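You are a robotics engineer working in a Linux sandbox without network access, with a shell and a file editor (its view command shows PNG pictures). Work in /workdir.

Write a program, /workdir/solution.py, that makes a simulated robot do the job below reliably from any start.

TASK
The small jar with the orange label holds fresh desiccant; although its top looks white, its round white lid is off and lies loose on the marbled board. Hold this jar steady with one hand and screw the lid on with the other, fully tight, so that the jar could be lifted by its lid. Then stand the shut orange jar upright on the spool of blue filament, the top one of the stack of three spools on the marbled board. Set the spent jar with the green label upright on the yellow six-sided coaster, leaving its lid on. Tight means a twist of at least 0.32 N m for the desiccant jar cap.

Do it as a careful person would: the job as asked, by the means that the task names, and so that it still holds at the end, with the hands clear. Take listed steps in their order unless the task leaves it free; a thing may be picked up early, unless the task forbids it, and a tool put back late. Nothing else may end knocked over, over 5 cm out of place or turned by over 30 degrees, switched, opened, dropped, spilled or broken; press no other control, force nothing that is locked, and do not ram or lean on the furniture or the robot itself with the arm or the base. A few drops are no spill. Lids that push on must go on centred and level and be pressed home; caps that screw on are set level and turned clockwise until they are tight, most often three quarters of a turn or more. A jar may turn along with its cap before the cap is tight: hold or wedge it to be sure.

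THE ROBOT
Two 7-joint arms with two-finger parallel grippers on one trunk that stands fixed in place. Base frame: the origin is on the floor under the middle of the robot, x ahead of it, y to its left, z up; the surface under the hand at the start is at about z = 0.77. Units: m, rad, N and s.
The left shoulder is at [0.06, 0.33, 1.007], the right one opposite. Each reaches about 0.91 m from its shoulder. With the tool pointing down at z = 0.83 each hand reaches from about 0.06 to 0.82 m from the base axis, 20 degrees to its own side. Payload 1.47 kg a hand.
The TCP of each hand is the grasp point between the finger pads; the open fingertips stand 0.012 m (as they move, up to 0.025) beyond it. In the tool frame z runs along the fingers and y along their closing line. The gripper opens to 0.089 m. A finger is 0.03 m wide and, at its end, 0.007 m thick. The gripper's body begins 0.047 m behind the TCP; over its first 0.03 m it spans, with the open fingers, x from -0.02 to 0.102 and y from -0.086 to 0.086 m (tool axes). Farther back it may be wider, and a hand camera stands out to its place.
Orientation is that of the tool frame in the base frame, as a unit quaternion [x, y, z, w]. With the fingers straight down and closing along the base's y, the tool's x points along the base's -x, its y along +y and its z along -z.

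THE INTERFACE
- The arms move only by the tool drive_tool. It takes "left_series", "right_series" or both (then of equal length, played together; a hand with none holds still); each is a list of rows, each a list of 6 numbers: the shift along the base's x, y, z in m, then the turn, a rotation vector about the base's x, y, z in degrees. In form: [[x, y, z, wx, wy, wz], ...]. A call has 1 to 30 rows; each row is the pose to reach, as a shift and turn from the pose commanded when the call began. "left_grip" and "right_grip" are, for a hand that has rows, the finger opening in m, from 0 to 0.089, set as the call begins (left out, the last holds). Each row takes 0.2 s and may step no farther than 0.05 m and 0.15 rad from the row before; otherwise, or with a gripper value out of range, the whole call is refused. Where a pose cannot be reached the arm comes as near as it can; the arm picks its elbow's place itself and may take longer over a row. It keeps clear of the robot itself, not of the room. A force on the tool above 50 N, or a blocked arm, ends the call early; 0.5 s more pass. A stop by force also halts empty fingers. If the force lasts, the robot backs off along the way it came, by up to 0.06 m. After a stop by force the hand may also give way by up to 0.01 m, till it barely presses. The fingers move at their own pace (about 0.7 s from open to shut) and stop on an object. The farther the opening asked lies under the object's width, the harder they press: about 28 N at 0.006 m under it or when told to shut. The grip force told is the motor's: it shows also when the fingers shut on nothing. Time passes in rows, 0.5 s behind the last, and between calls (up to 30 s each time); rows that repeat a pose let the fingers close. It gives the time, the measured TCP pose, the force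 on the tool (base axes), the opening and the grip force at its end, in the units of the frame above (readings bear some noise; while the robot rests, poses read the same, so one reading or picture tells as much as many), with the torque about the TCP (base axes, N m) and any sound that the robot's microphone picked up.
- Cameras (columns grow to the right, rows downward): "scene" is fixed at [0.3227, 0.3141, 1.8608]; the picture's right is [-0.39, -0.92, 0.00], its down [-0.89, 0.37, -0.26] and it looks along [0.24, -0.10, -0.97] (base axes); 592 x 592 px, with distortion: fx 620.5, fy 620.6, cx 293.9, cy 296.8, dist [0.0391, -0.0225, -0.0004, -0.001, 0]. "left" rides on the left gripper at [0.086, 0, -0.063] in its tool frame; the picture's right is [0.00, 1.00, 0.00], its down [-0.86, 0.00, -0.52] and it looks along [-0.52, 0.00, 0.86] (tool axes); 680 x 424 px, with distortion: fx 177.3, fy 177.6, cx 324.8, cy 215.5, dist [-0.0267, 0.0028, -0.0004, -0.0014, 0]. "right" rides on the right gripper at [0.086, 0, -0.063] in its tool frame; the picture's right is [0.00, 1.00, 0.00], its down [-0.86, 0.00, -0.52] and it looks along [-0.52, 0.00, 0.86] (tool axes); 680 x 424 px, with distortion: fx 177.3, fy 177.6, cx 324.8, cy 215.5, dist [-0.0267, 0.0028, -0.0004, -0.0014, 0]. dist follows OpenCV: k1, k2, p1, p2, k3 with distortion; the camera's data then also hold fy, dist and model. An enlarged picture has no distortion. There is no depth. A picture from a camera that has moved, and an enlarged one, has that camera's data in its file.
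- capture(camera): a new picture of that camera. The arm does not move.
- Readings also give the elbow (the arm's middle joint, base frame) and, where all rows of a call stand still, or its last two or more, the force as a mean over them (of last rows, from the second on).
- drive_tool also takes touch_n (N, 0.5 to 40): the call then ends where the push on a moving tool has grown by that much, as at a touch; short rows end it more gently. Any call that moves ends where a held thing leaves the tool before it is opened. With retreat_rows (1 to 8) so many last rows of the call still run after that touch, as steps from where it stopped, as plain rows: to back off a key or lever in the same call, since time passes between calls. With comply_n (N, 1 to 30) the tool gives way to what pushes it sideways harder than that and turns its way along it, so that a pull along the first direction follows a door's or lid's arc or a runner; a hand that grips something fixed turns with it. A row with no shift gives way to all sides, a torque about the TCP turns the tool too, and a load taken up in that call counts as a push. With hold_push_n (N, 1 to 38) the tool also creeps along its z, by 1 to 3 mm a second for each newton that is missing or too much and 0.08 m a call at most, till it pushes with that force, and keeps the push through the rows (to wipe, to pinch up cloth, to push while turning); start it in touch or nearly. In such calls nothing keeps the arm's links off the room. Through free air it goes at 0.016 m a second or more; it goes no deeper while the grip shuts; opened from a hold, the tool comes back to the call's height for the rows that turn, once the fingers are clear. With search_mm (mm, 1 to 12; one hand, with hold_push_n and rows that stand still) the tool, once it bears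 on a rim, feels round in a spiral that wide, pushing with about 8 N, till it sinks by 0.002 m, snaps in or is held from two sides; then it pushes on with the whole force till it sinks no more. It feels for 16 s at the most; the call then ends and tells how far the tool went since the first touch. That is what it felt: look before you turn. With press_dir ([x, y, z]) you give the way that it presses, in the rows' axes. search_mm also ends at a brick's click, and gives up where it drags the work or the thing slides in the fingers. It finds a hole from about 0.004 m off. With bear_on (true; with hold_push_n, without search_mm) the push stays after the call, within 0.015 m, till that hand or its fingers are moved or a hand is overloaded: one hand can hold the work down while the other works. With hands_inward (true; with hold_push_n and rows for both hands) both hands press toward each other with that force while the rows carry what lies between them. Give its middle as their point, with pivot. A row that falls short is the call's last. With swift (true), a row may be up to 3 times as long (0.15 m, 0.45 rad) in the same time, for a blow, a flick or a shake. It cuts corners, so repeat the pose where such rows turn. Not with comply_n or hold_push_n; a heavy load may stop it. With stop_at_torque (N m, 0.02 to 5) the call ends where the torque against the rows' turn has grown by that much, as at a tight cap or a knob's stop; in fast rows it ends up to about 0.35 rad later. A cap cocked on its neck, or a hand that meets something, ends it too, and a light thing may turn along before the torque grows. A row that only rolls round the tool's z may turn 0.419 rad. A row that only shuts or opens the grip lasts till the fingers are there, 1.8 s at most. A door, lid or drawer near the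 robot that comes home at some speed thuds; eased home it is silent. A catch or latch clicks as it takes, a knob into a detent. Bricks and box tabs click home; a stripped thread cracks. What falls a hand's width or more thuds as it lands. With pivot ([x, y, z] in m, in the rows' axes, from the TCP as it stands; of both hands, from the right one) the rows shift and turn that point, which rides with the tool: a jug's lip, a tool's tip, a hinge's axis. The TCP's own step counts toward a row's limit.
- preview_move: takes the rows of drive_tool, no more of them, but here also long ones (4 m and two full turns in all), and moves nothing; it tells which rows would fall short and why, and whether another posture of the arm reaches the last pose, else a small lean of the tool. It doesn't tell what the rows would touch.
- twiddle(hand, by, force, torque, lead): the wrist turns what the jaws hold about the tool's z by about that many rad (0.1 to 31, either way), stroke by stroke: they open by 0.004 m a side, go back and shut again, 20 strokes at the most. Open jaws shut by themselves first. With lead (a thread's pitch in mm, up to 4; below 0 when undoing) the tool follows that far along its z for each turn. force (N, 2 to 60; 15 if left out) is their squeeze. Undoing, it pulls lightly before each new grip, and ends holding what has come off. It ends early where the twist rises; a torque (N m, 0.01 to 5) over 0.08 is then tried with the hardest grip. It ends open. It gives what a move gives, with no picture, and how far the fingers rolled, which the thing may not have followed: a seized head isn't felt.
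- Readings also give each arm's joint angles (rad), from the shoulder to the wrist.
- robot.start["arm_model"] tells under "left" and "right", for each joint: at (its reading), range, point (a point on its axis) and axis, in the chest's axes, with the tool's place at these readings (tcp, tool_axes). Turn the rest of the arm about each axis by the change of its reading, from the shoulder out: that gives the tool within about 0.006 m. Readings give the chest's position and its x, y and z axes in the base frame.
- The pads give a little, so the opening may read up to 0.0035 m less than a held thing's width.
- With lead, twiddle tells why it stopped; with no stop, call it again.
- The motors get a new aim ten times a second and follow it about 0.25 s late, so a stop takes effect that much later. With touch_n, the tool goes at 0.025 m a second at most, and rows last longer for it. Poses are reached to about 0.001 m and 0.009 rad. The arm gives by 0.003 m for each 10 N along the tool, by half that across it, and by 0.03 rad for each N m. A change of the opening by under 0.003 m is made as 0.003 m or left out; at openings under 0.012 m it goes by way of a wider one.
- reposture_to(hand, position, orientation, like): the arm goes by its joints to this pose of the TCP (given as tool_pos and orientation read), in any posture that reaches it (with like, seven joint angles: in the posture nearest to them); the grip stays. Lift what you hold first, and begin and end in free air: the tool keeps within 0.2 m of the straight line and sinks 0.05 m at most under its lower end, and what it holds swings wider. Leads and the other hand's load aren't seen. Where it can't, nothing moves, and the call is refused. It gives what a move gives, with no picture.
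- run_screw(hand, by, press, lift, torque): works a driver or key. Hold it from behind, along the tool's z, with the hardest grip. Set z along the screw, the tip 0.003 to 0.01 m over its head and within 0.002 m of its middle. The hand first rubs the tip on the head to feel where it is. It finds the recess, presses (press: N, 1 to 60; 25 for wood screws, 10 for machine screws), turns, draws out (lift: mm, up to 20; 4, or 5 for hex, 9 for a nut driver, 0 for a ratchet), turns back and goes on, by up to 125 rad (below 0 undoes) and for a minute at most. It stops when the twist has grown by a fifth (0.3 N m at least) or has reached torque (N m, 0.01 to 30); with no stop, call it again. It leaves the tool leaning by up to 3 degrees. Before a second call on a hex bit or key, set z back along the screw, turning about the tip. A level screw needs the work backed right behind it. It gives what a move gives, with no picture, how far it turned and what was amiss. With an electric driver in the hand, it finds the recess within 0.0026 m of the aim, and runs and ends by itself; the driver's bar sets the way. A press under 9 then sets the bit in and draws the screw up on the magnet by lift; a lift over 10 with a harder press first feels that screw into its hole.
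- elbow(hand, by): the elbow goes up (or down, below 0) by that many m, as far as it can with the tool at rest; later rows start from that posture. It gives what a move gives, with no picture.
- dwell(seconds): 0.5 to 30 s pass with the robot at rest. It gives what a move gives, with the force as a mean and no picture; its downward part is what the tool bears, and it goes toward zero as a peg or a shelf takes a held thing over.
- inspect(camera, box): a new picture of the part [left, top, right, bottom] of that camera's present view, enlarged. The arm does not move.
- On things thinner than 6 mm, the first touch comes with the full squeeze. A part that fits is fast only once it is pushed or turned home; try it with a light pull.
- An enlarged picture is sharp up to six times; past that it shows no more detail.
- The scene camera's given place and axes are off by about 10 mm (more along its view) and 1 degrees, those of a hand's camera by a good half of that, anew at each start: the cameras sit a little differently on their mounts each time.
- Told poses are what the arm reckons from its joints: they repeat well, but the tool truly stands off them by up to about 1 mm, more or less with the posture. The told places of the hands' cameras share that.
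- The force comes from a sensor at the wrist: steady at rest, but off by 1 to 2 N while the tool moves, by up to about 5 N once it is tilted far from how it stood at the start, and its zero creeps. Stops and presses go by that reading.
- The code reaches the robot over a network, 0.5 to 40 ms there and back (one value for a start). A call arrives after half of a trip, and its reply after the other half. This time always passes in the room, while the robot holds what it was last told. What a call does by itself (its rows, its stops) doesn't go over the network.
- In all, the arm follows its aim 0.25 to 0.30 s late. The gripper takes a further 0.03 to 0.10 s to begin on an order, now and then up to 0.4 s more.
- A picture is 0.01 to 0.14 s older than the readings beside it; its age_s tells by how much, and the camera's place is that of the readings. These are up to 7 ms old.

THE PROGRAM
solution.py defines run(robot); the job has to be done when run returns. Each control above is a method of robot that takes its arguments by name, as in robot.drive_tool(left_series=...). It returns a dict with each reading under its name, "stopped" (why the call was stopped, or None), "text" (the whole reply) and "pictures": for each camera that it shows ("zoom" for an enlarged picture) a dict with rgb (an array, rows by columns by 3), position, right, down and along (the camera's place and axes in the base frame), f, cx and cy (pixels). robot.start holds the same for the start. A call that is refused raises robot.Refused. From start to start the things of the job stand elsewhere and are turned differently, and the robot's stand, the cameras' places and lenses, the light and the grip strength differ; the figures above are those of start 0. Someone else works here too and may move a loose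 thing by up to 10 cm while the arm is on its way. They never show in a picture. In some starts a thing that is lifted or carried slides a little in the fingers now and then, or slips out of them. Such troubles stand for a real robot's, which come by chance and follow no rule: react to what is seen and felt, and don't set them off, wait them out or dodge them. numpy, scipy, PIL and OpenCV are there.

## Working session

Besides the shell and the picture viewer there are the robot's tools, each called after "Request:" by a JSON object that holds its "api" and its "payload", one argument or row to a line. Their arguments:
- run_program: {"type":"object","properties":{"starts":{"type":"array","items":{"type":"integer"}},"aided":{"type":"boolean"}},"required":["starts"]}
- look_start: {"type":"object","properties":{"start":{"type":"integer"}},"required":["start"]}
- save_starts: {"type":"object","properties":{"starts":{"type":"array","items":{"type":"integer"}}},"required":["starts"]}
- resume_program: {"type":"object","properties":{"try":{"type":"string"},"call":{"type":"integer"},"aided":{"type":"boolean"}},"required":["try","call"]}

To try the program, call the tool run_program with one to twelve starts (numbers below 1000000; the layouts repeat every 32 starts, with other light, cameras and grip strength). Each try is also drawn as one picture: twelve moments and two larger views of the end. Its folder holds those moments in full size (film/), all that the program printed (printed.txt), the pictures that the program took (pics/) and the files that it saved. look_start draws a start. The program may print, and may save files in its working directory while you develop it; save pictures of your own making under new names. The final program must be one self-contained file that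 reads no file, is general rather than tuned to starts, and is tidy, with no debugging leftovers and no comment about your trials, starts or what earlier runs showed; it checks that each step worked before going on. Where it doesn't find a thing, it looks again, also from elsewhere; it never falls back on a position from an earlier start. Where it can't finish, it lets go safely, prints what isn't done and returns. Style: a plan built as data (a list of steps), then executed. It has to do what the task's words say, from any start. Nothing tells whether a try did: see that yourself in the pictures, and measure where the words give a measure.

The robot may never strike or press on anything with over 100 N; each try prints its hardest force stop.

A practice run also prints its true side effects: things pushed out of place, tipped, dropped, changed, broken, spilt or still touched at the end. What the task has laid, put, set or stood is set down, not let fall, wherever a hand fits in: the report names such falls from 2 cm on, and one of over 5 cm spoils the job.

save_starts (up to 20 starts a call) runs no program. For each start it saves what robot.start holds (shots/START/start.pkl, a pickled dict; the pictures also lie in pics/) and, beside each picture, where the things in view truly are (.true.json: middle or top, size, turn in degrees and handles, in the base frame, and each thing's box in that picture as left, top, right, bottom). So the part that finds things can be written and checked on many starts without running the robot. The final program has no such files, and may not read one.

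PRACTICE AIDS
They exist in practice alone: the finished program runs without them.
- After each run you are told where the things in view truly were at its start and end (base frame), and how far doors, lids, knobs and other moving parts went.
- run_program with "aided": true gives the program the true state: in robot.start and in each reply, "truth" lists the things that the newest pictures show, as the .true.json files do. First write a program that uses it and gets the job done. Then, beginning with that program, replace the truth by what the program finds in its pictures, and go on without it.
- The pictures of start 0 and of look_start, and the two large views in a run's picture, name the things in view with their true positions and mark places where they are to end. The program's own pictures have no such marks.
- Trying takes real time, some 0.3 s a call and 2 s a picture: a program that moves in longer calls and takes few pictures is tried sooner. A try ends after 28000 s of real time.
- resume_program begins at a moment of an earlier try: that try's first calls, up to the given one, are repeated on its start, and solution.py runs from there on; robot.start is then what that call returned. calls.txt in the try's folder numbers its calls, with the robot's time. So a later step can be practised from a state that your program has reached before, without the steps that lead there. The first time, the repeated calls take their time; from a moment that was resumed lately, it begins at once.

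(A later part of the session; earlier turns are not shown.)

Request:
{"api": "run_program", "payload": {
  "starts": [1,2,3,5,6,7],
  "aided": true
}}

```text
start 1: the program ran to its end; ended at 76 s after 75 calls; force stops 0; side effects: none; picture: runs/010_start1/film.png
truly, at the start (base frame, m): desiccant jar middle [0.37, 0.282, 0.815], turned -114.0 degrees; filament spool middle [0.815, 0.382, 0.951], turned -10.0 degrees; desiccant jar middle [0.5, 0.42, 0.815], turned -90.0 degrees; hexagon coaster middle [0.481, 0.591, 0.789], turned -140.0 degrees; desiccant jar cap middle [0.5, 0.42, 0.842], turned -90.0 degrees; first filament printer head middle [0.646, 0.07, 0.945], slid to 0.0 (shut 0.0, open 0.235); desktop computer power button middle [0.26, 0.776, 0.891], slid to -0.0 (shut 0.0, open 0.003); memory stick middle [0.523, 0.03, 0.812], turned 90.0 degrees; first filament printer home button middle [0.494, -0.105, 0.821], slid to -0.0 (shut 0.0, open 0.003); desiccant jar cap middle [0.39, 0.2, 0.792], turned -90.0 degrees; first filament printer feed tube middle [0.697, -0.025, 0.977]; first filament printer heat button middle [0.494, -0.131, 0.821], slid to -0.0 (shut 0.0, open 0.003)
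truly, at the end (base frame, m): desiccant jar middle [0.371, 0.282, 0.815], turned -113.0 degrees; filament spool middle [0.815, 0.382, 0.951], turned -10.0 degrees; desiccant jar middle [0.5, 0.419, 0.815], turned -90.0 degrees; hexagon coaster middle [0.481, 0.591, 0.789], turned -140.0 degrees; desiccant jar cap middle [0.5, 0.419, 0.842], turned -90.0 degrees; first filament printer wiring loom middle [0.678, 0.222, 0.857]; desiccant jar cap middle [0.39, 0.2, 0.792], turned -90.0 degrees; filament spool middle [0.815, 0.377, 0.885], turned -50.0 degrees; filament spool middle [0.815, 0.372, 0.819], turned -90.0 degrees; first filament printer head middle [0.646, 0.07, 0.945], slid to 0.0 (shut 0.0, open 0.235); marbled board middle [0.665, 0.095, 0.778], turned -90.0 degrees; next key middle [0.18, 0.629, 0.791], slid to -0.0 (shut 0.0, open 0.003); memory stick middle [0.523, 0.03, 0.812], turned 90.0 degrees; first filament printer first levelling wheel middle [0.62, 0.035, 0.853], turned to 0.0 degrees (shut -90.0, open 90.0); save key middle [0.18, 0.667, 0.791], slid to -0.0 (shut 0.0, open 0.003); down key middle [0.153, 0.629, 0.791], slid to -0.0 (shut 0.0, open 0.003)
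truly, parts that move: first filament printer head slides from 0 (shut) to 235 (open) mm: 0 at the start, 0 to 0 on the way, 0 at the end; desktop computer power button slides from 0 (shut) to 3 (open) mm: -0 at the start, -0 to -0 on the way, -0 at the end; first filament printer home button slides from 0 (shut) to 3 (open) mm: -0 at the start, -0 to -0 on the way, -0 at the end; first filament printer heat button slides from 0 (shut) to 3 (open) mm: -0 at the start, -0 to -0 on the way, -0 at the end; first filament printer extruder lever turns from 0 (shut) to 40 (open) degrees: 0 at the start, 0 to 0 on the way, 0 at the end; next key slides from 0 (shut) to 3 (open) mm: -0 at the start, -0 to -0 on the way, -0 at the end; first filament printer first levelling wheel turns from -90 (shut) to 90 (open) degrees: 0 at the start, 0 to 0 on the way, 0 at the end; first filament printer gantry slides from -12 (shut) to 200 (open) mm: -0.4 at the start, -0.4 to -0.4 on the way, -0.4 at the end
lid grip t 27.4 [  0.   0. -17.] tilt 0 w 0.0581 
lid up1 t 28.4 [  1.  -0. -17.] tilt 0 w 0.0581 
lid up2 t 30.6 [  0.   1. -17.] tilt 1 w 0.0581 
lid side t 32.2 [  0.   0. -18.] tilt 0 w 0.0581 
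lid high t 34.7 [  0.   1. -18.] tilt 0 w 0.0581 
lid down t 37.1 [  0.  -0. -18.] tilt 0 w 0.0581 
orange grip t 45.4 [  0.   0. -15.] tilt 0 w 0.0554 
orange up1 t 46.2 [ -0.   1. -15.] tilt 0 w 0.0554 
orange up2 t 47.6 [  1.  -0. -14.] tilt 0 w 0.0554 
orange side t 49.2 [ -1.   0. -15.] tilt 0 w 0.0554 
orange high t 51.4 [  0.   0. -15.] tilt 0 w 0.0554 
orange down t 53.9 [  1.   1. -21.] tilt 0 w 0.0551 
green grip t 64.2 [ -1.  -1. -16.] tilt 0 w 0.0571 
green up1 t 65.0 [ -1.  -0. -15.] tilt 1 w 0.0571 
green up2 t 66.2 [ -0.  -1. -15.] tilt 0 w 0.0571 
green side t 67.8 [ -1.  -0. -16.] tilt 0 w 0.0571 
green high t 70.1 [ -1.  -1. -15.] tilt 0 w 0.0571 
green down t 72.5 [ -0.  -0. -15.] tilt 0 w 0.0571

start 2: the program ran to its end; ended at 62 s after 71 calls; force stops 0; side effects: gel was dropped, not set down; picture: runs/010_start2/film.png
truly, at the start (base frame, m): desiccant jar middle [0.404, 0.291, 0.815], turned 38.0 degrees; filament spool middle [0.815, 0.382, 0.951], turned -10.0 degrees; desiccant jar middle [0.5, 0.42, 0.815], turned -90.0 degrees; hexagon coaster middle [0.392, 0.462, 0.789], turned 68.0 degrees; first filament printer head middle [0.646, 0.07, 0.945], slid to 0.0 (shut 0.0, open 0.235); first filament printer feed tube middle [0.697, -0.025, 0.977]; first filament printer home button middle [0.494, -0.105, 0.821], slid to -0.0 (shut 0.0, open 0.003); memory stick middle [0.523, 0.03, 0.812], turned 90.0 degrees; first filament printer gantry middle [0.707, 0.029, 0.962], slid to -0.0004 (shut -0.012, open 0.2); first filament printer extruder lever middle [0.731, 0.065, 1.011], turned to 0.0 degrees (shut 0.0, open 40.0); first filament printer heat button middle [0.494, -0.131, 0.821], slid to -0.0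 (shut 0.0, open 0.003); first filament printer first levelling wheel middle [0.62, 0.035, 0.853], turned to 0.0 degrees (shut -90.0, open 90.0); first filament printer feed button middle [0.494, -0.156, 0.821], slid to -0.0 (shut 0.0, open 0.003); first filament printer middle [0.68, -0.012, 1.098], turned -90.0 degrees; first filament printer print button middle [0.494, -0.182, 0.821], slid to -0.0 (shut 0.0, open 0.003); first filament printer second levelling wheel middle [0.62, -0.141, 0.853], turned to 0.0 degrees (shut -90.0, open 90.0)
truly, at the end (base frame, m): desiccant jar middle [0.404, 0.292, 0.815], turned 46.0 degrees; filament spool middle [0.815, 0.382, 0.951], turned -10.0 degrees; desiccant jar middle [0.517, 0.442, 0.815], turned -92.0 degrees; hexagon coaster middle [0.392, 0.462, 0.789], turned 68.0 degrees; desiccant jar cap middle [0.517, 0.442, 0.842], turned -92.0 degrees; first filament printer wiring loom middle [0.678, 0.222, 0.857]; desiccant jar cap middle [0.391, 0.202, 0.792], turned -93.0 degrees; filament spool middle [0.815, 0.377, 0.885], turned -50.0 degrees; filament spool middle [0.815, 0.372, 0.819], turned -90.0 degrees; first filament printer head middle [0.646, 0.07, 0.945], slid to 0.0 (shut 0.0, open 0.235); first filament printer feed tube middle [0.697, -0.025, 0.977]; first filament printer home button middle [0.494, -0.105, 0.821], slid to -0.0 (shut 0.0, open 0.003); memory stick middle [0.523, 0.03, 0.812], turned 90.0 degrees; first filament printer gantry middle [0.707, 0.029, 0.962], slid to -0.0004 (shut -0.012, open 0.2); first filament printer extruder lever middle [0.731, 0.065, 1.011], turned to 0.0 degrees (shut 0.0, open 40.0); first filament printer heat button middle [0.494, -0.131, 0.821], slid to -0.0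 (shut 0.0, open 0.003)
truly, parts that move: first filament printer head slides from 0 (shut) to 235 (open) mm: 0 at the start, 0 to 0 on the way, 0 at the end; first filament printer home button slides from 0 (shut) to 3 (open) mm: -0 at the start, -0 to -0 on the way, -0 at the end; first filament printer gantry slides from -12 (shut) to 200 (open) mm: -0.4 at the start, -0.4 to -0.4 on the way, -0.4 at the end; first filament printer extruder lever turns from 0 (shut) to 40 (open) degrees: 0 at the start, 0 to 0 on the way, 0 at the end; first filament printer heat button slides from 0 (shut) to 3 (open) mm: -0 at the start, -0 to -0 on the way, -0 at the end; first filament printer first levelling wheel turns from -90 (shut) to 90 (open) degrees: 0 at the start, 0 to 0 on the way, 0 at the end; first filament printer feed button slides from 0 (shut) to 3 (open) mm: -0 at the start, -0 to -0 on the way, -0 at the end; first filament printer print button slides from 0 (shut) to 3 (open) mm: -0 at the start, -0 to -0 on the way, -0 at the end
lid grip t 26.6 [  1.   0. -18.] tilt 0 w 0.058 
lid up1 t 27.6 [  1.  -0. -18.] tilt 0 w 0.058 
lid up2 t 28.9 [  1.   1. -18.] tilt 0 w 0.058 
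lid side t 30.4 [  0.   0. -18.] tilt 0 w 0.058 
lid high t 32.6 [  1.   0. -18.] tilt 0 w 0.058 
lid down t 34.9 [  1.   1. -17.] tilt 5 w 0.0575 
orange grip t 42.3 [  1.   0. -15.] tilt 0 w 0.0568 
orange up1 t 43.1 [  1.  -0. -15.] tilt 0 w 0.0568 
orange up2 t 44.2 [  1.   0. -15.] tilt 0 w 0.0568 
orange side t 45.8 [  0.   0. -15.] tilt 0 w 0.0559 
orange high t 47.9 [ -0.   0. -18.] tilt 0 w 0.0552 
orange down t 50.3 [  1.   0. -26.] tilt 1 w 0.0552 
green grip t 57.8 [ -1.  -0. -15.] tilt 0 w 0.0573 
green up1 t 58.5 [ -1.   0. -15.] tilt 0 w 0.0573 
green up2 t 59.9 [  15.   20. -104.] tilt 5 w 0.0545 
green side t 60.5 [  16.   17. -105.] tilt 0 w 0.0297 stopped in row 1 (left hand): the held thing left the tool; the commanded pose is now the measured one
{'name': 'desiccant jar', 'centre': [0.517, 0.442, 0.815], 'size': [0.058, 0.055, 0.059], 'yaw': -92.0, 'tilt': 0, 'foot_top_z': [0.786, 0.845]}

start 3: the program ran to its end; ended at 72 s after 75 calls; force stops 0; side effects: none; picture: runs/010_start3/film.png
truly, at the start (base frame, m): desiccant jar middle [0.415, 0.329, 0.815], turned 84.0 degrees; filament spool middle [0.815, 0.382, 0.951], turned -10.0 degrees; desiccant jar middle [0.5, 0.42, 0.815], turned -90.0 degrees; hexagon coaster middle [0.442, 0.546, 0.789], turned 97.0 degrees; desiccant jar cap middle [0.5, 0.42, 0.842], turned -90.0 degrees; first filament printer head middle [0.646, 0.07, 0.945], slid to 0.0 (shut 0.0, open 0.235)
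truly, at the end (base frame, m): desiccant jar middle [0.415, 0.329, 0.815], turned 83.0 degrees; filament spool middle [0.815, 0.382, 0.951], turned -10.0 degrees; desiccant jar middle [0.501, 0.42, 0.815], turned -90.0 degrees; hexagon coaster middle [0.442, 0.546, 0.789], turned 97.0 degrees; desiccant jar cap middle [0.501, 0.42, 0.842], turned -90.0 degrees; first filament printer wiring loom middle [0.678, 0.222, 0.857]; desiccant jar cap middle [0.391, 0.199, 0.792], turned -90.0 degrees; filament spool middle [0.815, 0.377, 0.885], turned -50.0 degrees; filament spool middle [0.815, 0.372, 0.819], turned -90.0 degrees; first filament printer head middle [0.646, 0.07, 0.945], slid to 0.0 (shut 0.0, open 0.235); marbled board middle [0.665, 0.095, 0.778], turned -90.0 degrees; next key middle [0.18, 0.629, 0.791], slid to -0.0 (shut 0.0, open 0.003); memory stick middle [0.523, 0.03, 0.812], turned 90.0 degrees; first filament printer first levelling wheel middle [0.62, 0.035, 0.853], turned to 0.0 degrees (shut -90.0, open 90.0); save key middle [0.18, 0.667, 0.791], slid to -0.0 (shut 0.0, open 0.003); down key middle [0.153, 0.629, 0.791], slid to -0.0 (shut 0.0, open 0.003)
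truly, parts that move: first filament printer head slides from 0 (shut) to 235 (open) mm: 0 at the start, 0 to 0 on the way, 0 at the end; first filament printer extruder lever turns from 0 (shut) to 40 (open) degrees: 0 at the start, 0 to 0 on the way, 0 at the end; first filament printer first levelling wheel turns from -90 (shut) to 90 (open) degrees: 0 at the start, 0 to 0 on the way, 0 at the end; first filament printer gantry slides from -12 (shut) to 200 (open) mm: -0.4 at the start, -0.4 to -0.4 on the way, -0.4 at the end; next key slides from 0 (shut) to 3 (open) mm: -0 at the start, -0 to -0 on the way, -0 at the end; down key slides from 0 (shut) to 3 (open) mm: -0 at the start, -0 to -0 on the way, -0 at the end; save key slides from 0 (shut) to 3 (open) mm: -0 at the start, -0 to -0 on the way, -0 at the end; up key slides from 0 (shut) to 3 (open) mm: -0 at the start, -0 to -0 on the way, -0 at the end
lid grip t 26.8 [ -1.  -1. -17.] tilt 0 w 0.0581 
lid up1 t 27.6 [  1.  -1. -17.] tilt 0 w 0.0581 
lid up2 t 29.0 [  0.  -1. -17.] tilt 0 w 0.0581 
lid side t 30.6 [  0.  -1. -17.] tilt 0 w 0.0581 
lid high t 32.8 [  0.  -1. -17.] tilt 0 w 0.0581 
lid down t 35.2 [  0.  -1. -17.] tilt 0 w 0.0581 
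orange grip t 43.7 [ -0.  -1. -15.] tilt 0 w 0.0552 
orange up1 t 44.5 [ -0.  -1. -14.] tilt 0 w 0.0552 
orange up2 t 45.6 [ -0.  -1. -15.] tilt 1 w 0.0552 
orange side t 47.2 [ -0.  -1. -20.] tilt 0 w 0.0552 
orange high t 49.4 [ -0.  -1. -20.] tilt 0 w 0.0552 
orange down t 51.8 [ -1.  -0. -23.] tilt 0 w 0.0552 
green grip t 59.4 [  1.   0. -15.] tilt 0 w 0.0571 
green up1 t 60.2 [  1.   0. -15.] tilt 0 w 0.0571 
green up2 t 61.6 [  1.  -0. -15.] tilt 0 w 0.0571 
green side t 63.2 [  1.   0. -15.] tilt 0 w 0.0571 
green high t 65.4 [  0.   0. -15.] tilt 0 w 0.0571 
green down t 67.8 [  1.  -0. -15.] tilt 0 w 0.0571

start 5: the program ran to its end; ended at 30 s after 45 calls; force stops 0; side effects: none; picture: runs/010_start5/film.png
truly, at the start (base frame, m): desiccant jar middle [0.415, 0.302, 0.815], turned 70.0 degrees; filament spool middle [0.815, 0.382, 0.951], turned -10.0 degrees; desiccant jar middle [0.5, 0.42, 0.815], turned -90.0 degrees; hexagon coaster middle [0.475, 0.573, 0.789], turned 153.0 degrees; first filament printer head middle [0.646, 0.07, 0.945], slid to 0.0 (shut 0.0, open 0.235); memory stick middle [0.523, 0.03, 0.812], turned 90.0 degrees; desiccant jar cap middle [0.39, 0.2, 0.792], turned -90.0 degrees; first filament printer feed tube middle [0.697, -0.025, 0.977]; first filament printer first levelling wheel middle [0.62, 0.035, 0.853], turned to 0.0 degrees (shut -90.0, open 90.0); first filament printer gantry middle [0.707, 0.029, 0.962], slid to -0.0004 (shut -0.012, open 0.2); first filament printer extruder lever middle [0.731, 0.065, 1.011], turned to 0.0 degrees (shut 0.0, open 40.0); first filament printer home button middle [0.494, -0.105, 0.821], slid to -0.0 (shut 0.0, open 0.003); first filament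 printer heat button middle [0.494, -0.131, 0.821], slid to -0.0 (shut 0.0, open 0.003); first filament printer feed button middle [0.494, -0.156, 0.821], slid to -0.0 (shut 0.0, open 0.003); first filament printer middle [0.68, -0.012, 1.098], turned -90.0 degrees; first filament printer print button middle [0.494, -0.182, 0.821], slid to -0.0 (shut 0.0, open 0.003)
truly, at the end (base frame, m): desiccant jar middle [0.415, 0.302, 0.815], turned 70.0 degrees; filament spool middle [0.815, 0.382, 0.951], turned -10.0 degrees; desiccant jar middle [0.5, 0.42, 0.815], turned -90.0 degrees; hexagon coaster middle [0.475, 0.573, 0.789], turned 153.0 degrees; desiccant jar cap middle [0.5, 0.42, 0.842], turned -90.0 degrees; desiccant jar cap middle [0.39, 0.2, 0.792], turned -90.0 degrees; first filament printer wiring loom middle [0.678, 0.222, 0.857]; first filament printer head middle [0.646, 0.07, 0.945], slid to 0.0 (shut 0.0, open 0.235); memory stick middle [0.523, 0.03, 0.812], turned 90.0 degrees; first filament printer feed tube middle [0.697, -0.025, 0.977]; first filament printer first levelling wheel middle [0.62, 0.035, 0.853], turned to 0.0 degrees (shut -90.0, open 90.0); first filament printer gantry middle [0.707, 0.029, 0.962], slid to -0.0004 (shut -0.012, open 0.2); first filament printer extruder lever middle [0.731, 0.065, 1.011], turned to 0.0 degrees (shut 0.0, open 40.0); first filament printer home button middle [0.494, -0.105, 0.821], slid to -0.0 (shut 0.0, open 0.003); first filament printer heat button middle [0.494, -0.131, 0.821], slid to -0.0 (shut 0.0, open 0.003); filament spool middle [0.815, 0.377, 0.885], turned -50.0 degrees
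truly, parts that move: first filament printer head slides from 0 (shut) to 235 (open) mm: 0 at the start, 0 to 0 on the way, 0 at the end; first filament printer first levelling wheel turns from -90 (shut) to 90 (open) degrees: 0 at the start, 0 to 0 on the way, 0 at the end; first filament printer gantry slides from -12 (shut) to 200 (open) mm: -0.4 at the start, -0.4 to -0.4 on the way, -0.4 at the end; first filament printer extruder lever turns from 0 (shut) to 40 (open) degrees: 0 at the start, 0 to 0 on the way, 0 at the end; first filament printer home button slides from 0 (shut) to 3 (open) mm: -0 at the start, -0 to -0 on the way, -0 at the end; first filament printer heat button slides from 0 (shut) to 3 (open) mm: -0 at the start, -0 to -0 on the way, -0 at the end; first filament printer feed button slides from 0 (shut) to 3 (open) mm: -0 at the start, -0 to -0 on the way, -0 at the end; first filament printer print button slides from 0 (shut) to 3 (open) mm: -0 at the start, -0 to -0 on the way, -0 at the end
lid grip t 18.2 [ -46. -207. -132.] tilt 0 w 0.03 
{'name': 'desiccant jar cap', 'centre': [0.39, 0.2, 0.792], 'size': [0.058, 0.058, 0.012], 'yaw': -90.0, 'tilt': 0, 'foot_top_z': [0.786, 0.798]}
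orange grip t 22.9 [ -19. -100. -110.] tilt 0 w 0.0295 
{'name': 'desiccant jar', 'centre': [0.415, 0.302, 0.815], 'size': [0.058, 0.055, 0.059], 'yaw': 70.0, 'tilt': 0, 'foot_top_z': [0.786, 0.845]}
green grip t 27.6 [  66.   21. -112.] tilt 0 w 0.0305 
{'name': 'desiccant jar', 'centre': [0.5, 0.42, 0.815], 'size': [0.058, 0.055, 0.059], 'yaw': -90.0, 'tilt': 0, 'foot_top_z': [0.786, 0.845]}

start 6: the program ran to its end; ended at 73 s after 75 calls; force stops 0; side effects: none; picture: runs/010_start6/film.png
truly, at the start (base frame, m): desiccant jar middle [0.407, 0.388, 0.815], turned 23.0 degrees; filament spool middle [0.815, 0.382, 0.951], turned -10.0 degrees; desiccant jar middle [0.5, 0.42, 0.815], turned -90.0 degrees; hexagon coaster middle [0.486, 0.549, 0.789], turned -151.0 degrees; first filament printer head middle [0.646, 0.07, 0.945], slid to 0.0 (shut 0.0, open 0.235); memory stick middle [0.523, 0.03, 0.812], turned 90.0 degrees; first filament printer feed tube middle [0.697, -0.025, 0.977]; first filament printer home button middle [0.494, -0.105, 0.821], slid to -0.0 (shut 0.0, open 0.003); first filament printer heat button middle [0.494, -0.131, 0.821], slid to -0.0 (shut 0.0, open 0.003); first filament printer gantry middle [0.707, 0.029, 0.962], slid to -0.0004 (shut -0.012, open 0.2); first filament printer first levelling wheel middle [0.62, 0.035, 0.853], turned to 0.0 degrees (shut -90.0, open 90.0); first filament printer extruder lever middle [0.731, 0.065, 1.011], turned to 0.0 degrees (shut 0.0, open 40.0); first filament printer feed button middle [0.494, -0.156, 0.821], slid to -0.0 (shut 0.0, open 0.003); first filament printer middle [0.68, -0.012, 1.098], turned -90.0 degrees; first filament printer print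 button middle [0.494, -0.182, 0.821], slid to -0.0 (shut 0.0, open 0.003); desiccant jar cap middle [0.39, 0.2, 0.792], turned -90.0 degrees
truly, at the end (base frame, m): desiccant jar middle [0.407, 0.389, 0.815], turned 23.0 degrees; filament spool middle [0.815, 0.382, 0.951], turned -10.0 degrees; desiccant jar middle [0.5, 0.42, 0.815], turned -90.0 degrees; hexagon coaster middle [0.486, 0.549, 0.789], turned -151.0 degrees; desiccant jar cap middle [0.5, 0.42, 0.842], turned -90.0 degrees; first filament printer wiring loom middle [0.678, 0.222, 0.857]; desiccant jar cap middle [0.39, 0.2, 0.792], turned -90.0 degrees; first filament printer head middle [0.646, 0.07, 0.945], slid to 0.0 (shut 0.0, open 0.235); filament spool middle [0.815, 0.377, 0.885], turned -50.0 degrees; filament spool middle [0.815, 0.372, 0.819], turned -90.0 degrees; memory stick middle [0.523, 0.03, 0.812], turned 90.0 degrees; first filament printer feed tube middle [0.697, -0.025, 0.977]; first filament printer home button middle [0.494, -0.105, 0.821], slid to -0.0 (shut 0.0, open 0.003); first filament printer heat button middle [0.494, -0.131, 0.821], slid to -0.0 (shut 0.0, open 0.003); first filament printer gantry middle [0.707, 0.029, 0.962], slid to -0.0004 (shut -0.012, open 0.2); first filament printer first levelling wheel middle [0.62, 0.035, 0.853], turned to 0.0 degrees (shut -90.0, open 90.0)
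truly, parts that move: first filament printer head slides from 0 (shut) to 235 (open) mm: 0 at the start, 0 to 0 on the way, 0 at the end; first filament printer home button slides from 0 (shut) to 3 (open) mm: -0 at the start, -0 to -0 on the way, -0 at the end; first filament printer heat button slides from 0 (shut) to 3 (open) mm: -0 at the start, -0 to -0 on the way, -0 at the end; first filament printer gantry slides from -12 (shut) to 200 (open) mm: -0.4 at the start, -0.4 to -0.4 on the way, -0.4 at the end; first filament printer first levelling wheel turns from -90 (shut) to 90 (open) degrees: 0 at the start, 0 to 0 on the way, 0 at the end; first filament printer extruder lever turns from 0 (shut) to 40 (open) degrees: 0 at the start, 0 to 0 on the way, 0 at the end; first filament printer feed button slides from 0 (shut) to 3 (open) mm: -0 at the start, -0 to -0 on the way, -0 at the end; first filament printer print button slides from 0 (shut) to 3 (open) mm: -0 at the start, -0 to -0 on the way, -0 at the end
lid grip t 26.0 [  0.   0. -17.] tilt 0 w 0.0575 
lid up1 t 26.8 [ -0.   0. -17.] tilt 0 w 0.0575 
lid up2 t 28.1 [  0.   0. -18.] tilt 0 w 0.0575 
lid side t 29.7 [ -0.  -0. -17.] tilt 0 w 0.0575 
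lid high t 31.9 [  0.  -0. -17.] tilt 0 w 0.0575 
lid down t 34.2 [  0.  -0. -17.] tilt 1 w 0.0575 
orange grip t 45.0 [ -1.  -0. -16.] tilt 0 w 0.0564 
orange up1 t 45.8 [  0.   1. -15.] tilt 0 w 0.0564 
orange up2 t 47.1 [ -0.  -1. -15.] tilt 1 w 0.0564 
orange side t 48.7 [ -1.   1. -16.] tilt 0 w 0.0564 
orange high t 51.0 [ -0.  -0. -15.] tilt 0 w 0.0564 
orange down t 53.7 [  0.  -0. -15.] tilt 0 w 0.0564 
green grip t 61.5 [  0.   1. -14.] tilt 0 w 0.0571 
green up1 t 62.2 [ -0.   1. -13.] tilt 0 w 0.0571 
green up2 t 63.4 [  0.   1. -14.] tilt 1 w 0.0571 
green side t 65.0 [  0.   0. -14.] tilt 0 w 0.0571 
green high t 67.2 [  0.   1. -14.] tilt 0 w 0.0571 
green down t 69.5 [  0.   0. -13.] tilt 0 w 0.0571

start 7: the program ran to its end; ended at 75 s after 75 calls; force stops 0; side effects: none; picture: runs/010_start7/film.png
truly, at the start (base frame, m): desiccant jar middle [0.325, 0.437, 0.815], turned 74.0 degrees; filament spool middle [0.765, 0.432, 0.951], turned -10.0 degrees; desiccant jar middle [0.45, 0.47, 0.815], turned -90.0 degrees; hexagon coaster middle [0.436, 0.613, 0.789], turned -81.0 degrees; first filament printer feed tube middle [0.647, 0.025, 0.977]; first filament printer head middle [0.596, 0.12, 0.945], slid to 0.0 (shut 0.0, open 0.235); first filament printer gantry middle [0.657, 0.079, 0.962], slid to -0.0004 (shut -0.012, open 0.2); first filament printer extruder lever middle [0.681, 0.115, 1.011], turned to 0.0 degrees (shut 0.0, open 40.0); first filament printer home button middle [0.444, -0.055, 0.821], slid to -0.0 (shut 0.0, open 0.003); first filament printer middle [0.63, 0.038, 1.098], turned -90.0 degrees; first filament printer heat button middle [0.444, -0.081, 0.821], slid to -0.0 (shut 0.0, open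 0.003); first filament printer feed button middle [0.444, -0.106, 0.821], slid to -0.0 (shut 0.0, open 0.003); first filament printer first levelling wheel middle [0.57, 0.085, 0.853], turned to 0.0 degrees (shut -90.0, open 90.0); memory stick middle [0.473, 0.08, 0.812], turned 90.0 degrees; first filament printer second levelling wheel middle [0.57, -0.091, 0.853], turned to 0.0 degrees (shut -90.0, open 90.0); first filament printer print button middle [0.444, -0.132, 0.821], slid to -0.0 (shut 0.0, open 0.003)
truly, at the end (base frame, m): desiccant jar middle [0.326, 0.438, 0.815], turned 75.0 degrees; filament spool middle [0.765, 0.432, 0.951], turned -10.0 degrees; desiccant jar middle [0.451, 0.47, 0.815], turned -90.0 degrees; hexagon coaster middle [0.436, 0.613, 0.789], turned -81.0 degrees; desiccant jar cap middle [0.451, 0.47, 0.842], turned -90.0 degrees; first filament printer wiring loom middle [0.628, 0.272, 0.857]; desiccant jar cap middle [0.35, 0.249, 0.792], turned -82.0 degrees; first filament printer feed tube middle [0.647, 0.025, 0.977]; first filament printer head middle [0.596, 0.12, 0.945], slid to 0.0 (shut 0.0, open 0.235); filament spool middle [0.765, 0.427, 0.885], turned -50.0 degrees; first filament printer gantry middle [0.657, 0.079, 0.962], slid to -0.0004 (shut -0.012, open 0.2); filament spool middle [0.765, 0.422, 0.819], turned -90.0 degrees; first filament printer extruder lever middle [0.681, 0.115, 1.011], turned to 0.0 degrees (shut 0.0, open 40.0); first filament printer home button middle [0.444, -0.055, 0.821], slid to -0.0 (shut 0.0, open 0.003); first filament printer middle [0.63, 0.038, 1.098], turned -90.0 degrees; first filament printer heat button middle [0.444, -0.081, 0.821], slid to -0.0 (shut 0.0, open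 0.003)
truly, parts that move: first filament printer head slides from 0 (shut) to 235 (open) mm: 0 at the start, 0 to 0 on the way, 0 at the end; first filament printer gantry slides from -12 (shut) to 200 (open) mm: -0.4 at the start, -0.4 to -0.4 on the way, -0.4 at the end; first filament printer extruder lever turns from 0 (shut) to 40 (open) degrees: 0 at the start, 0 to 0 on the way, 0 at the end; first filament printer home button slides from 0 (shut) to 3 (open) mm: -0 at the start, -0 to -0 on the way, -0 at the end; first filament printer heat button slides from 0 (shut) to 3 (open) mm: -0 at the start, -0 to -0 on the way, -0 at the end; first filament printer feed button slides from 0 (shut) to 3 (open) mm: -0 at the start, -0 to -0 on the way, -0 at the end; first filament printer first levelling wheel turns from -90 (shut) to 90 (open) degrees: 0 at the start, 0 to 0 on the way, 0 at the end; first filament printer second levelling wheel turns from -90 (shut) to 90 (open) degrees: 0 at the start, 0 to 0 on the way, 0 at the end
lid grip t 26.0 [ -1.   0. -18.] tilt 0 w 0.0576 
lid up1 t 26.8 [  0.   0. -19.] tilt 0 w 0.0576 
lid up2 t 28.0 [  0.  -0. -18.] tilt 0 w 0.0576 
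lid side t 29.6 [-1. -1. 30.] tilt 8 w 0.0547 
lid high t 31.8 [-0. -1. 30.] tilt 9 w 0.0547 
lid down t 34.1 [ 0. -1. 30.] tilt 8 w 0.0547 
orange grip t 44.8 [  1.   0. -14.] tilt 0 w 0.0576 
orange up1 t 45.6 [  0.  -0. -14.] tilt 0 w 0.0576 
orange up2 t 47.0 [  1.  -0. -14.] tilt 0 w 0.0576 
orange side t 48.7 [  1.   0. -13.] tilt 0 w 0.0576 
orange high t 50.9 [  0.  -0. -14.] tilt 0 w 0.0576 
orange down t 53.2 [  1.   1. -14.] tilt 0 w 0.0576 
green grip t 62.2 [ -0.   0. -15.] tilt 0 w 0.0571 
green up1 t 63.2 [  1.  -1. -14.] tilt 0 w 0.0571 
green up2 t 64.5 [ -0.  -0. -15.] tilt 0 w 0.0571 
green side t 66.0 [  1.   0. -14.] tilt 0 w 0.0571 
green high t 68.2 [ -0.  -0. -15.] tilt 0 w 0.0571 
green down t 70.6 [  1.   0. -15.] tilt 0 w 0.0571
```

```bash
cd /workdir; head -30 runs/010_start5/calls.txt | tr '\n' ';'; python3 -c "
import pickle
for d in pickle.load(open('runs/010_start5/data.pkl','rb')): print(d['tag'],d['pose'])
" | head -14
```

```text
1 1.8 s drive_tool;2 1.8 s capture;3 3.0 s drive_tool;4 3.0 s capture;5 5.3 s drive_tool;6 5.3 s capture;7 6.1 s drive_tool;8 6.1 s capture;9 6.9 s drive_tool;10 6.9 s capture;11 9.1 s drive_tool;12 10.6 s drive_tool;13 10.6 s capture;14 10.7 s inspect;15 12.2 s drive_tool;16 14.2 s drive_tool;17 14.2 s capture;18 14.2 s inspect;19 16.2 s drive_tool;20 16.2 s capture;21 16.3 s inspect;22 17.0 s drive_tool;23 18.2 s drive_tool;24 18.2 s capture;25 19.4 s drive_tool;26 20.1 s drive_tool;27 20.1 s capture;28 20.9 s drive_tool;29 20.9 s capture;30 21.0 s inspect;survey0 ([0.4192, 0.3799, 1.0798], [0.002, 1.0, 0.0, -0.003])
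survey1 ([0.4409, 0.3599, 1.0006], [-0.003, 0.985, 0.0, 0.175])
survey2 ([0.4275, 0.3828, 1.0005], [0.439, 0.895, -0.001, 0.081])
survey3 ([0.427, 0.3814, 1.001], [0.443, 0.893, -0.001, 0.08])
survey4 ([0.426, 0.381, 1.0011], [0.443, 0.893, -0.001, 0.08])
spool ([0.6645, 0.3815, 1.1202], [0.004, 0.977, 0.002, 0.215])
spool:spool ([0.6645, 0.3815, 1.1202], [0.004, 0.977, 0.002, 0.215])
coaster ([0.4744, 0.5713, 0.9291], [0.002, 1.0, 0.001, -0.004])
coaster:coaster ([0.4744, 0.5713, 0.9291], [0.002, 1.0, 0.001, -0.004])
lidhover ([0.4375, 0.4121, 0.9264], [0.374, 0.928, -0.004, -0.001])
lidhover:lid ([0.4375, 0.4121, 0.9264], [0.374, 0.928, -0.004, -0.001])
lidgrip ([0.4359, 0.4073, 0.9245], [0.381, 0.925, -0.004, -0.002])
lidlost ([0.4356, 0.4059, 0.9244], [0.381, 0.925, -0.004, -0.002])
orangehover ([0.4342, 0.4038, 0.9252], [0.387, 0.922, -0.003, -0.003])
```

View /workdir/runs/010_start5/film.png

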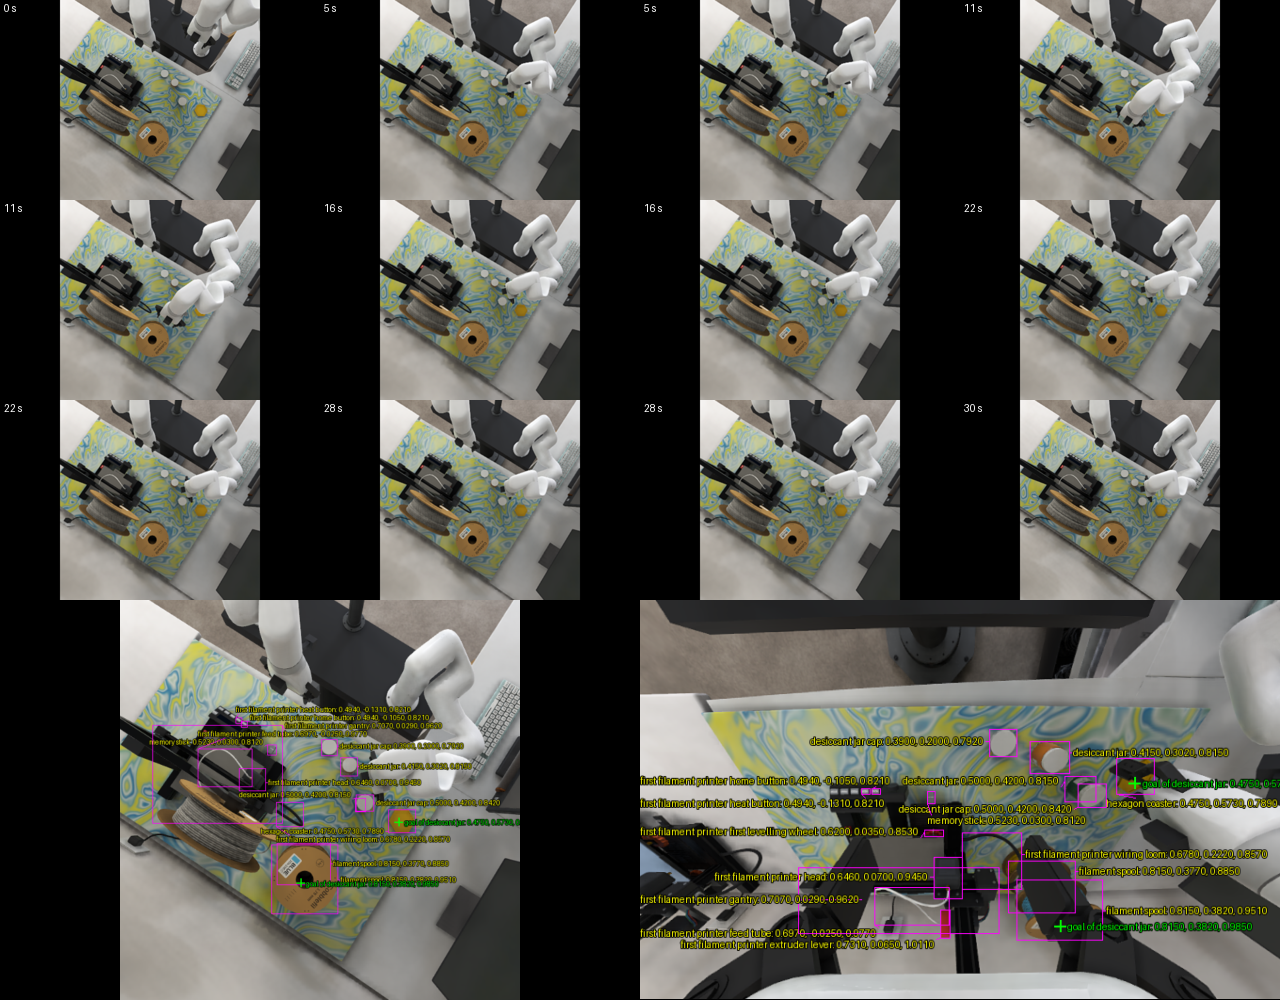

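```bash
cd /workdir && ls && ls dev runs && cat dev/base.py && cat dev/kin.py
```

```text
dev
m0.png
m1.png
mm.py
mont.py
pics
runs
shots
show_truth.py
solution.py
start0
dev:
base.py
e1.py
e2.py
e3.py
e4.py
e5.py
e6.py
e7.py
e8.py
kin.py

runs:
003_start0
004_start4
005_start0
006_start4
007_start4
008_start4
009_start4
010_start1
010_start2
010_start3
010_start5
010_start6
010_start7
import numpy as np, cv2, pickle, time
from scipy.spatial.transform import Rotation as Rot

def tool_rot(yaw, tilt=0.0, roll=0.0):
    """yaw: heading; tilt: lean of tool z from straight down toward heading; roll about the tool z"""
    return Rot.from_euler('z', yaw, degrees=True)*Rot.from_euler('y', 180-tilt, degrees=True)*Rot.from_euler('z', roll, degrees=True)

class Bot:
    def __init__(s, robot):
        s.r=robot; s.last=robot.start; s.n=0
    def pose(s,h):
        return np.array(s.last[h+'_tool_pos']), Rot.from_quat(s.last[h+'_orientation'])
    def rows(s,h,p,R,step=0.04,ang=0.13,n=None):
        p0,R0=s.pose(h)
        d=np.array(p)-p0; w=(R*R0.inv()).as_rotvec()
        if n is None: n=max(1,int(np.ceil(max(np.linalg.norm(d)/step,np.linalg.norm(w)/ang))))
        return [list(d*k/n)+list(np.degrees(w)*k/n) for k in range(1,n+1)]
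    def move(s,h,p,R,grip=None,step=0.04,ang=0.13,verbose=True,**kw):
        for it in range(5):
            rows=s.rows(h,p,R,step,ang)
            a={h+'_series':rows[:30]}
            if grip is not None: a[h+'_grip']=grip
            s.last=s.r.drive_tool(**a,**kw)
            if len(rows)<=30 or s.last['stopped']: break
        p1,R1=s.pose(h)
        if verbose: print('move',h,np.round(p,4),'err',np.round((p1-p)*1000,1),round(np.degrees((R1*R.inv()).magnitude()),2),'stop',s.last['stopped'],'F',s.last[h+'_wrist_force'],'w',s.last[h+'_gripper_width'],'q',s.last[h+'_joint angles'])
        return s.last
    def grip(s,h,w):
        s.last=s.r.drive_tool(**{h+'_series':[[0]*6],h+'_grip':w})
        print('grip',h,w,'->',s.last[h+'_gripper_width'],s.last[h+'_finger_force'],s.last[h+'_wrist_force'],s.last[h+'_ft_torque'])
        return s.last
    def preview(s,h,p,R):
        r=s.r.preview_move(**{h+'_series':s.rows(h,p,R,n=1)})
        print('preview',h,np.round(p,3),r['text'])
        return r

def project(pic,P):
    P=np.atleast_2d(P)-pic['position']
    z=P@pic['along']; x=P@pic['right']/z; y=P@pic['down']/z
    if 'dist' in pic and pic['dist'] is not None:
        k1,k2,p1,p2,k3=pic['dist']; r2=x*x+y*y; f=1+k1*r2+k2*r2*r2+k3*r2**3
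        x,y=x*f+2*p1*x*y+p2*(r2+2*x*x), y*f+p1*(r2+2*y*y)+2*p2*x*y
    return np.c_[pic['cx']+pic['f']*x,pic['cy']+pic.get('fy',pic['f'])*y]

def zoom_at(robot,cam,P,rad):
    pic=robot.capture(camera=cam)['pictures'][cam]
    u=project(pic,P)[0]; H,Wd=pic['rgb'].shape[:2]
    box=[int(np.clip(u[0]-rad,0,Wd)),int(np.clip(u[1]-rad*H/Wd,0,H)),int(np.clip(u[0]+rad,0,Wd)),int(np.clip(u[1]+rad*H/Wd,0,H))]
    return robot.inspect(camera=cam,box=box)
def things(robot,cam='left'):
    r=robot.capture(camera=cam)
    t=r['truth']
    if isinstance(t,dict): t=t.get('things',t)
    out=[(x['name'],x['centre'],x.get('yaw'),x.get('tilt')) for x in t if 'desicc' in x['name']]
    print('TRUTH',out)
    return out
import numpy as np, pickle
from scipy.spatial.transform import Rotation as Rot
from scipy.optimize import least_squares
import sys; sys.path.insert(0,'/workdir/dev')
from base import tool_rot
S=pickle.load(open('/workdir/shots/0/start.pkl','rb'))
CH=np.array([0,0,1.007])
def fk(h,q):
    m=S['arm_model'][h]
    R=np.eye(3); t=np.zeros(3); pts=[]
    for a,p,q0,qi in zip(m['axis'],m['point'],m['at'],q):
        a=np.array(a);p=np.array(p)
        pts.append(R@p+t+CH)
        Ri=Rot.from_rotvec(a/np.linalg.norm(a)*(qi-q0)).as_matrix()
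        t=R@(p-Ri@p)+t; R=R@Ri
    return R@np.array(m['tcp'])+t+CH, R@np.array(m['tool_axes']).T, np.array(pts)
def ik(h,p,R,q0,w=1e-3):
    m=S['arm_model'][h]; lo,hi=np.array(m['range']).T
    def f(q):
        a,b,_=fk(h,q)
        return np.r_[a-p,0.2*(Rot.from_matrix(b)*R.inv()).as_rotvec(),w*(q-q0)]
    r=least_squares(f,np.clip(q0,lo+1e-3,hi-1e-3),bounds=(lo,hi))
    return r.x,np.linalg.norm(r.fun[:6])
if __name__=='__main__':
    np.set_printoptions(precision=3,suppress=True,linewidth=200)
    rng=np.random.default_rng(0)
    for W,psi in (([0.39,0.2,0.813],70),([0.39,0.2,0.813],90),([0.39,0.3,0.813],80)):
        print(W,psi)
        sol=[]
        for k in range(60):
            q0=np.array([rng.uniform(-1,2),rng.uniform(-1,1),rng.uniform(-1,1),rng.uniform(1,2.6),rng.uniform(-3,3),rng.uniform(-1,2),rng.uniform(-3,3)])
            q,e=ik('right',np.array(W),tool_rot(psi,78,180),q0)
            if e<1e-3:
                pts=fk('right',q)[2]
                sol.append((pts[5][2],q,pts[3],pts[5]))
        for s in sorted(sol,key=lambda s:-s[0])[::4]: print('  q',s[1],'elbow',s[2],'wrist',s[3])
```

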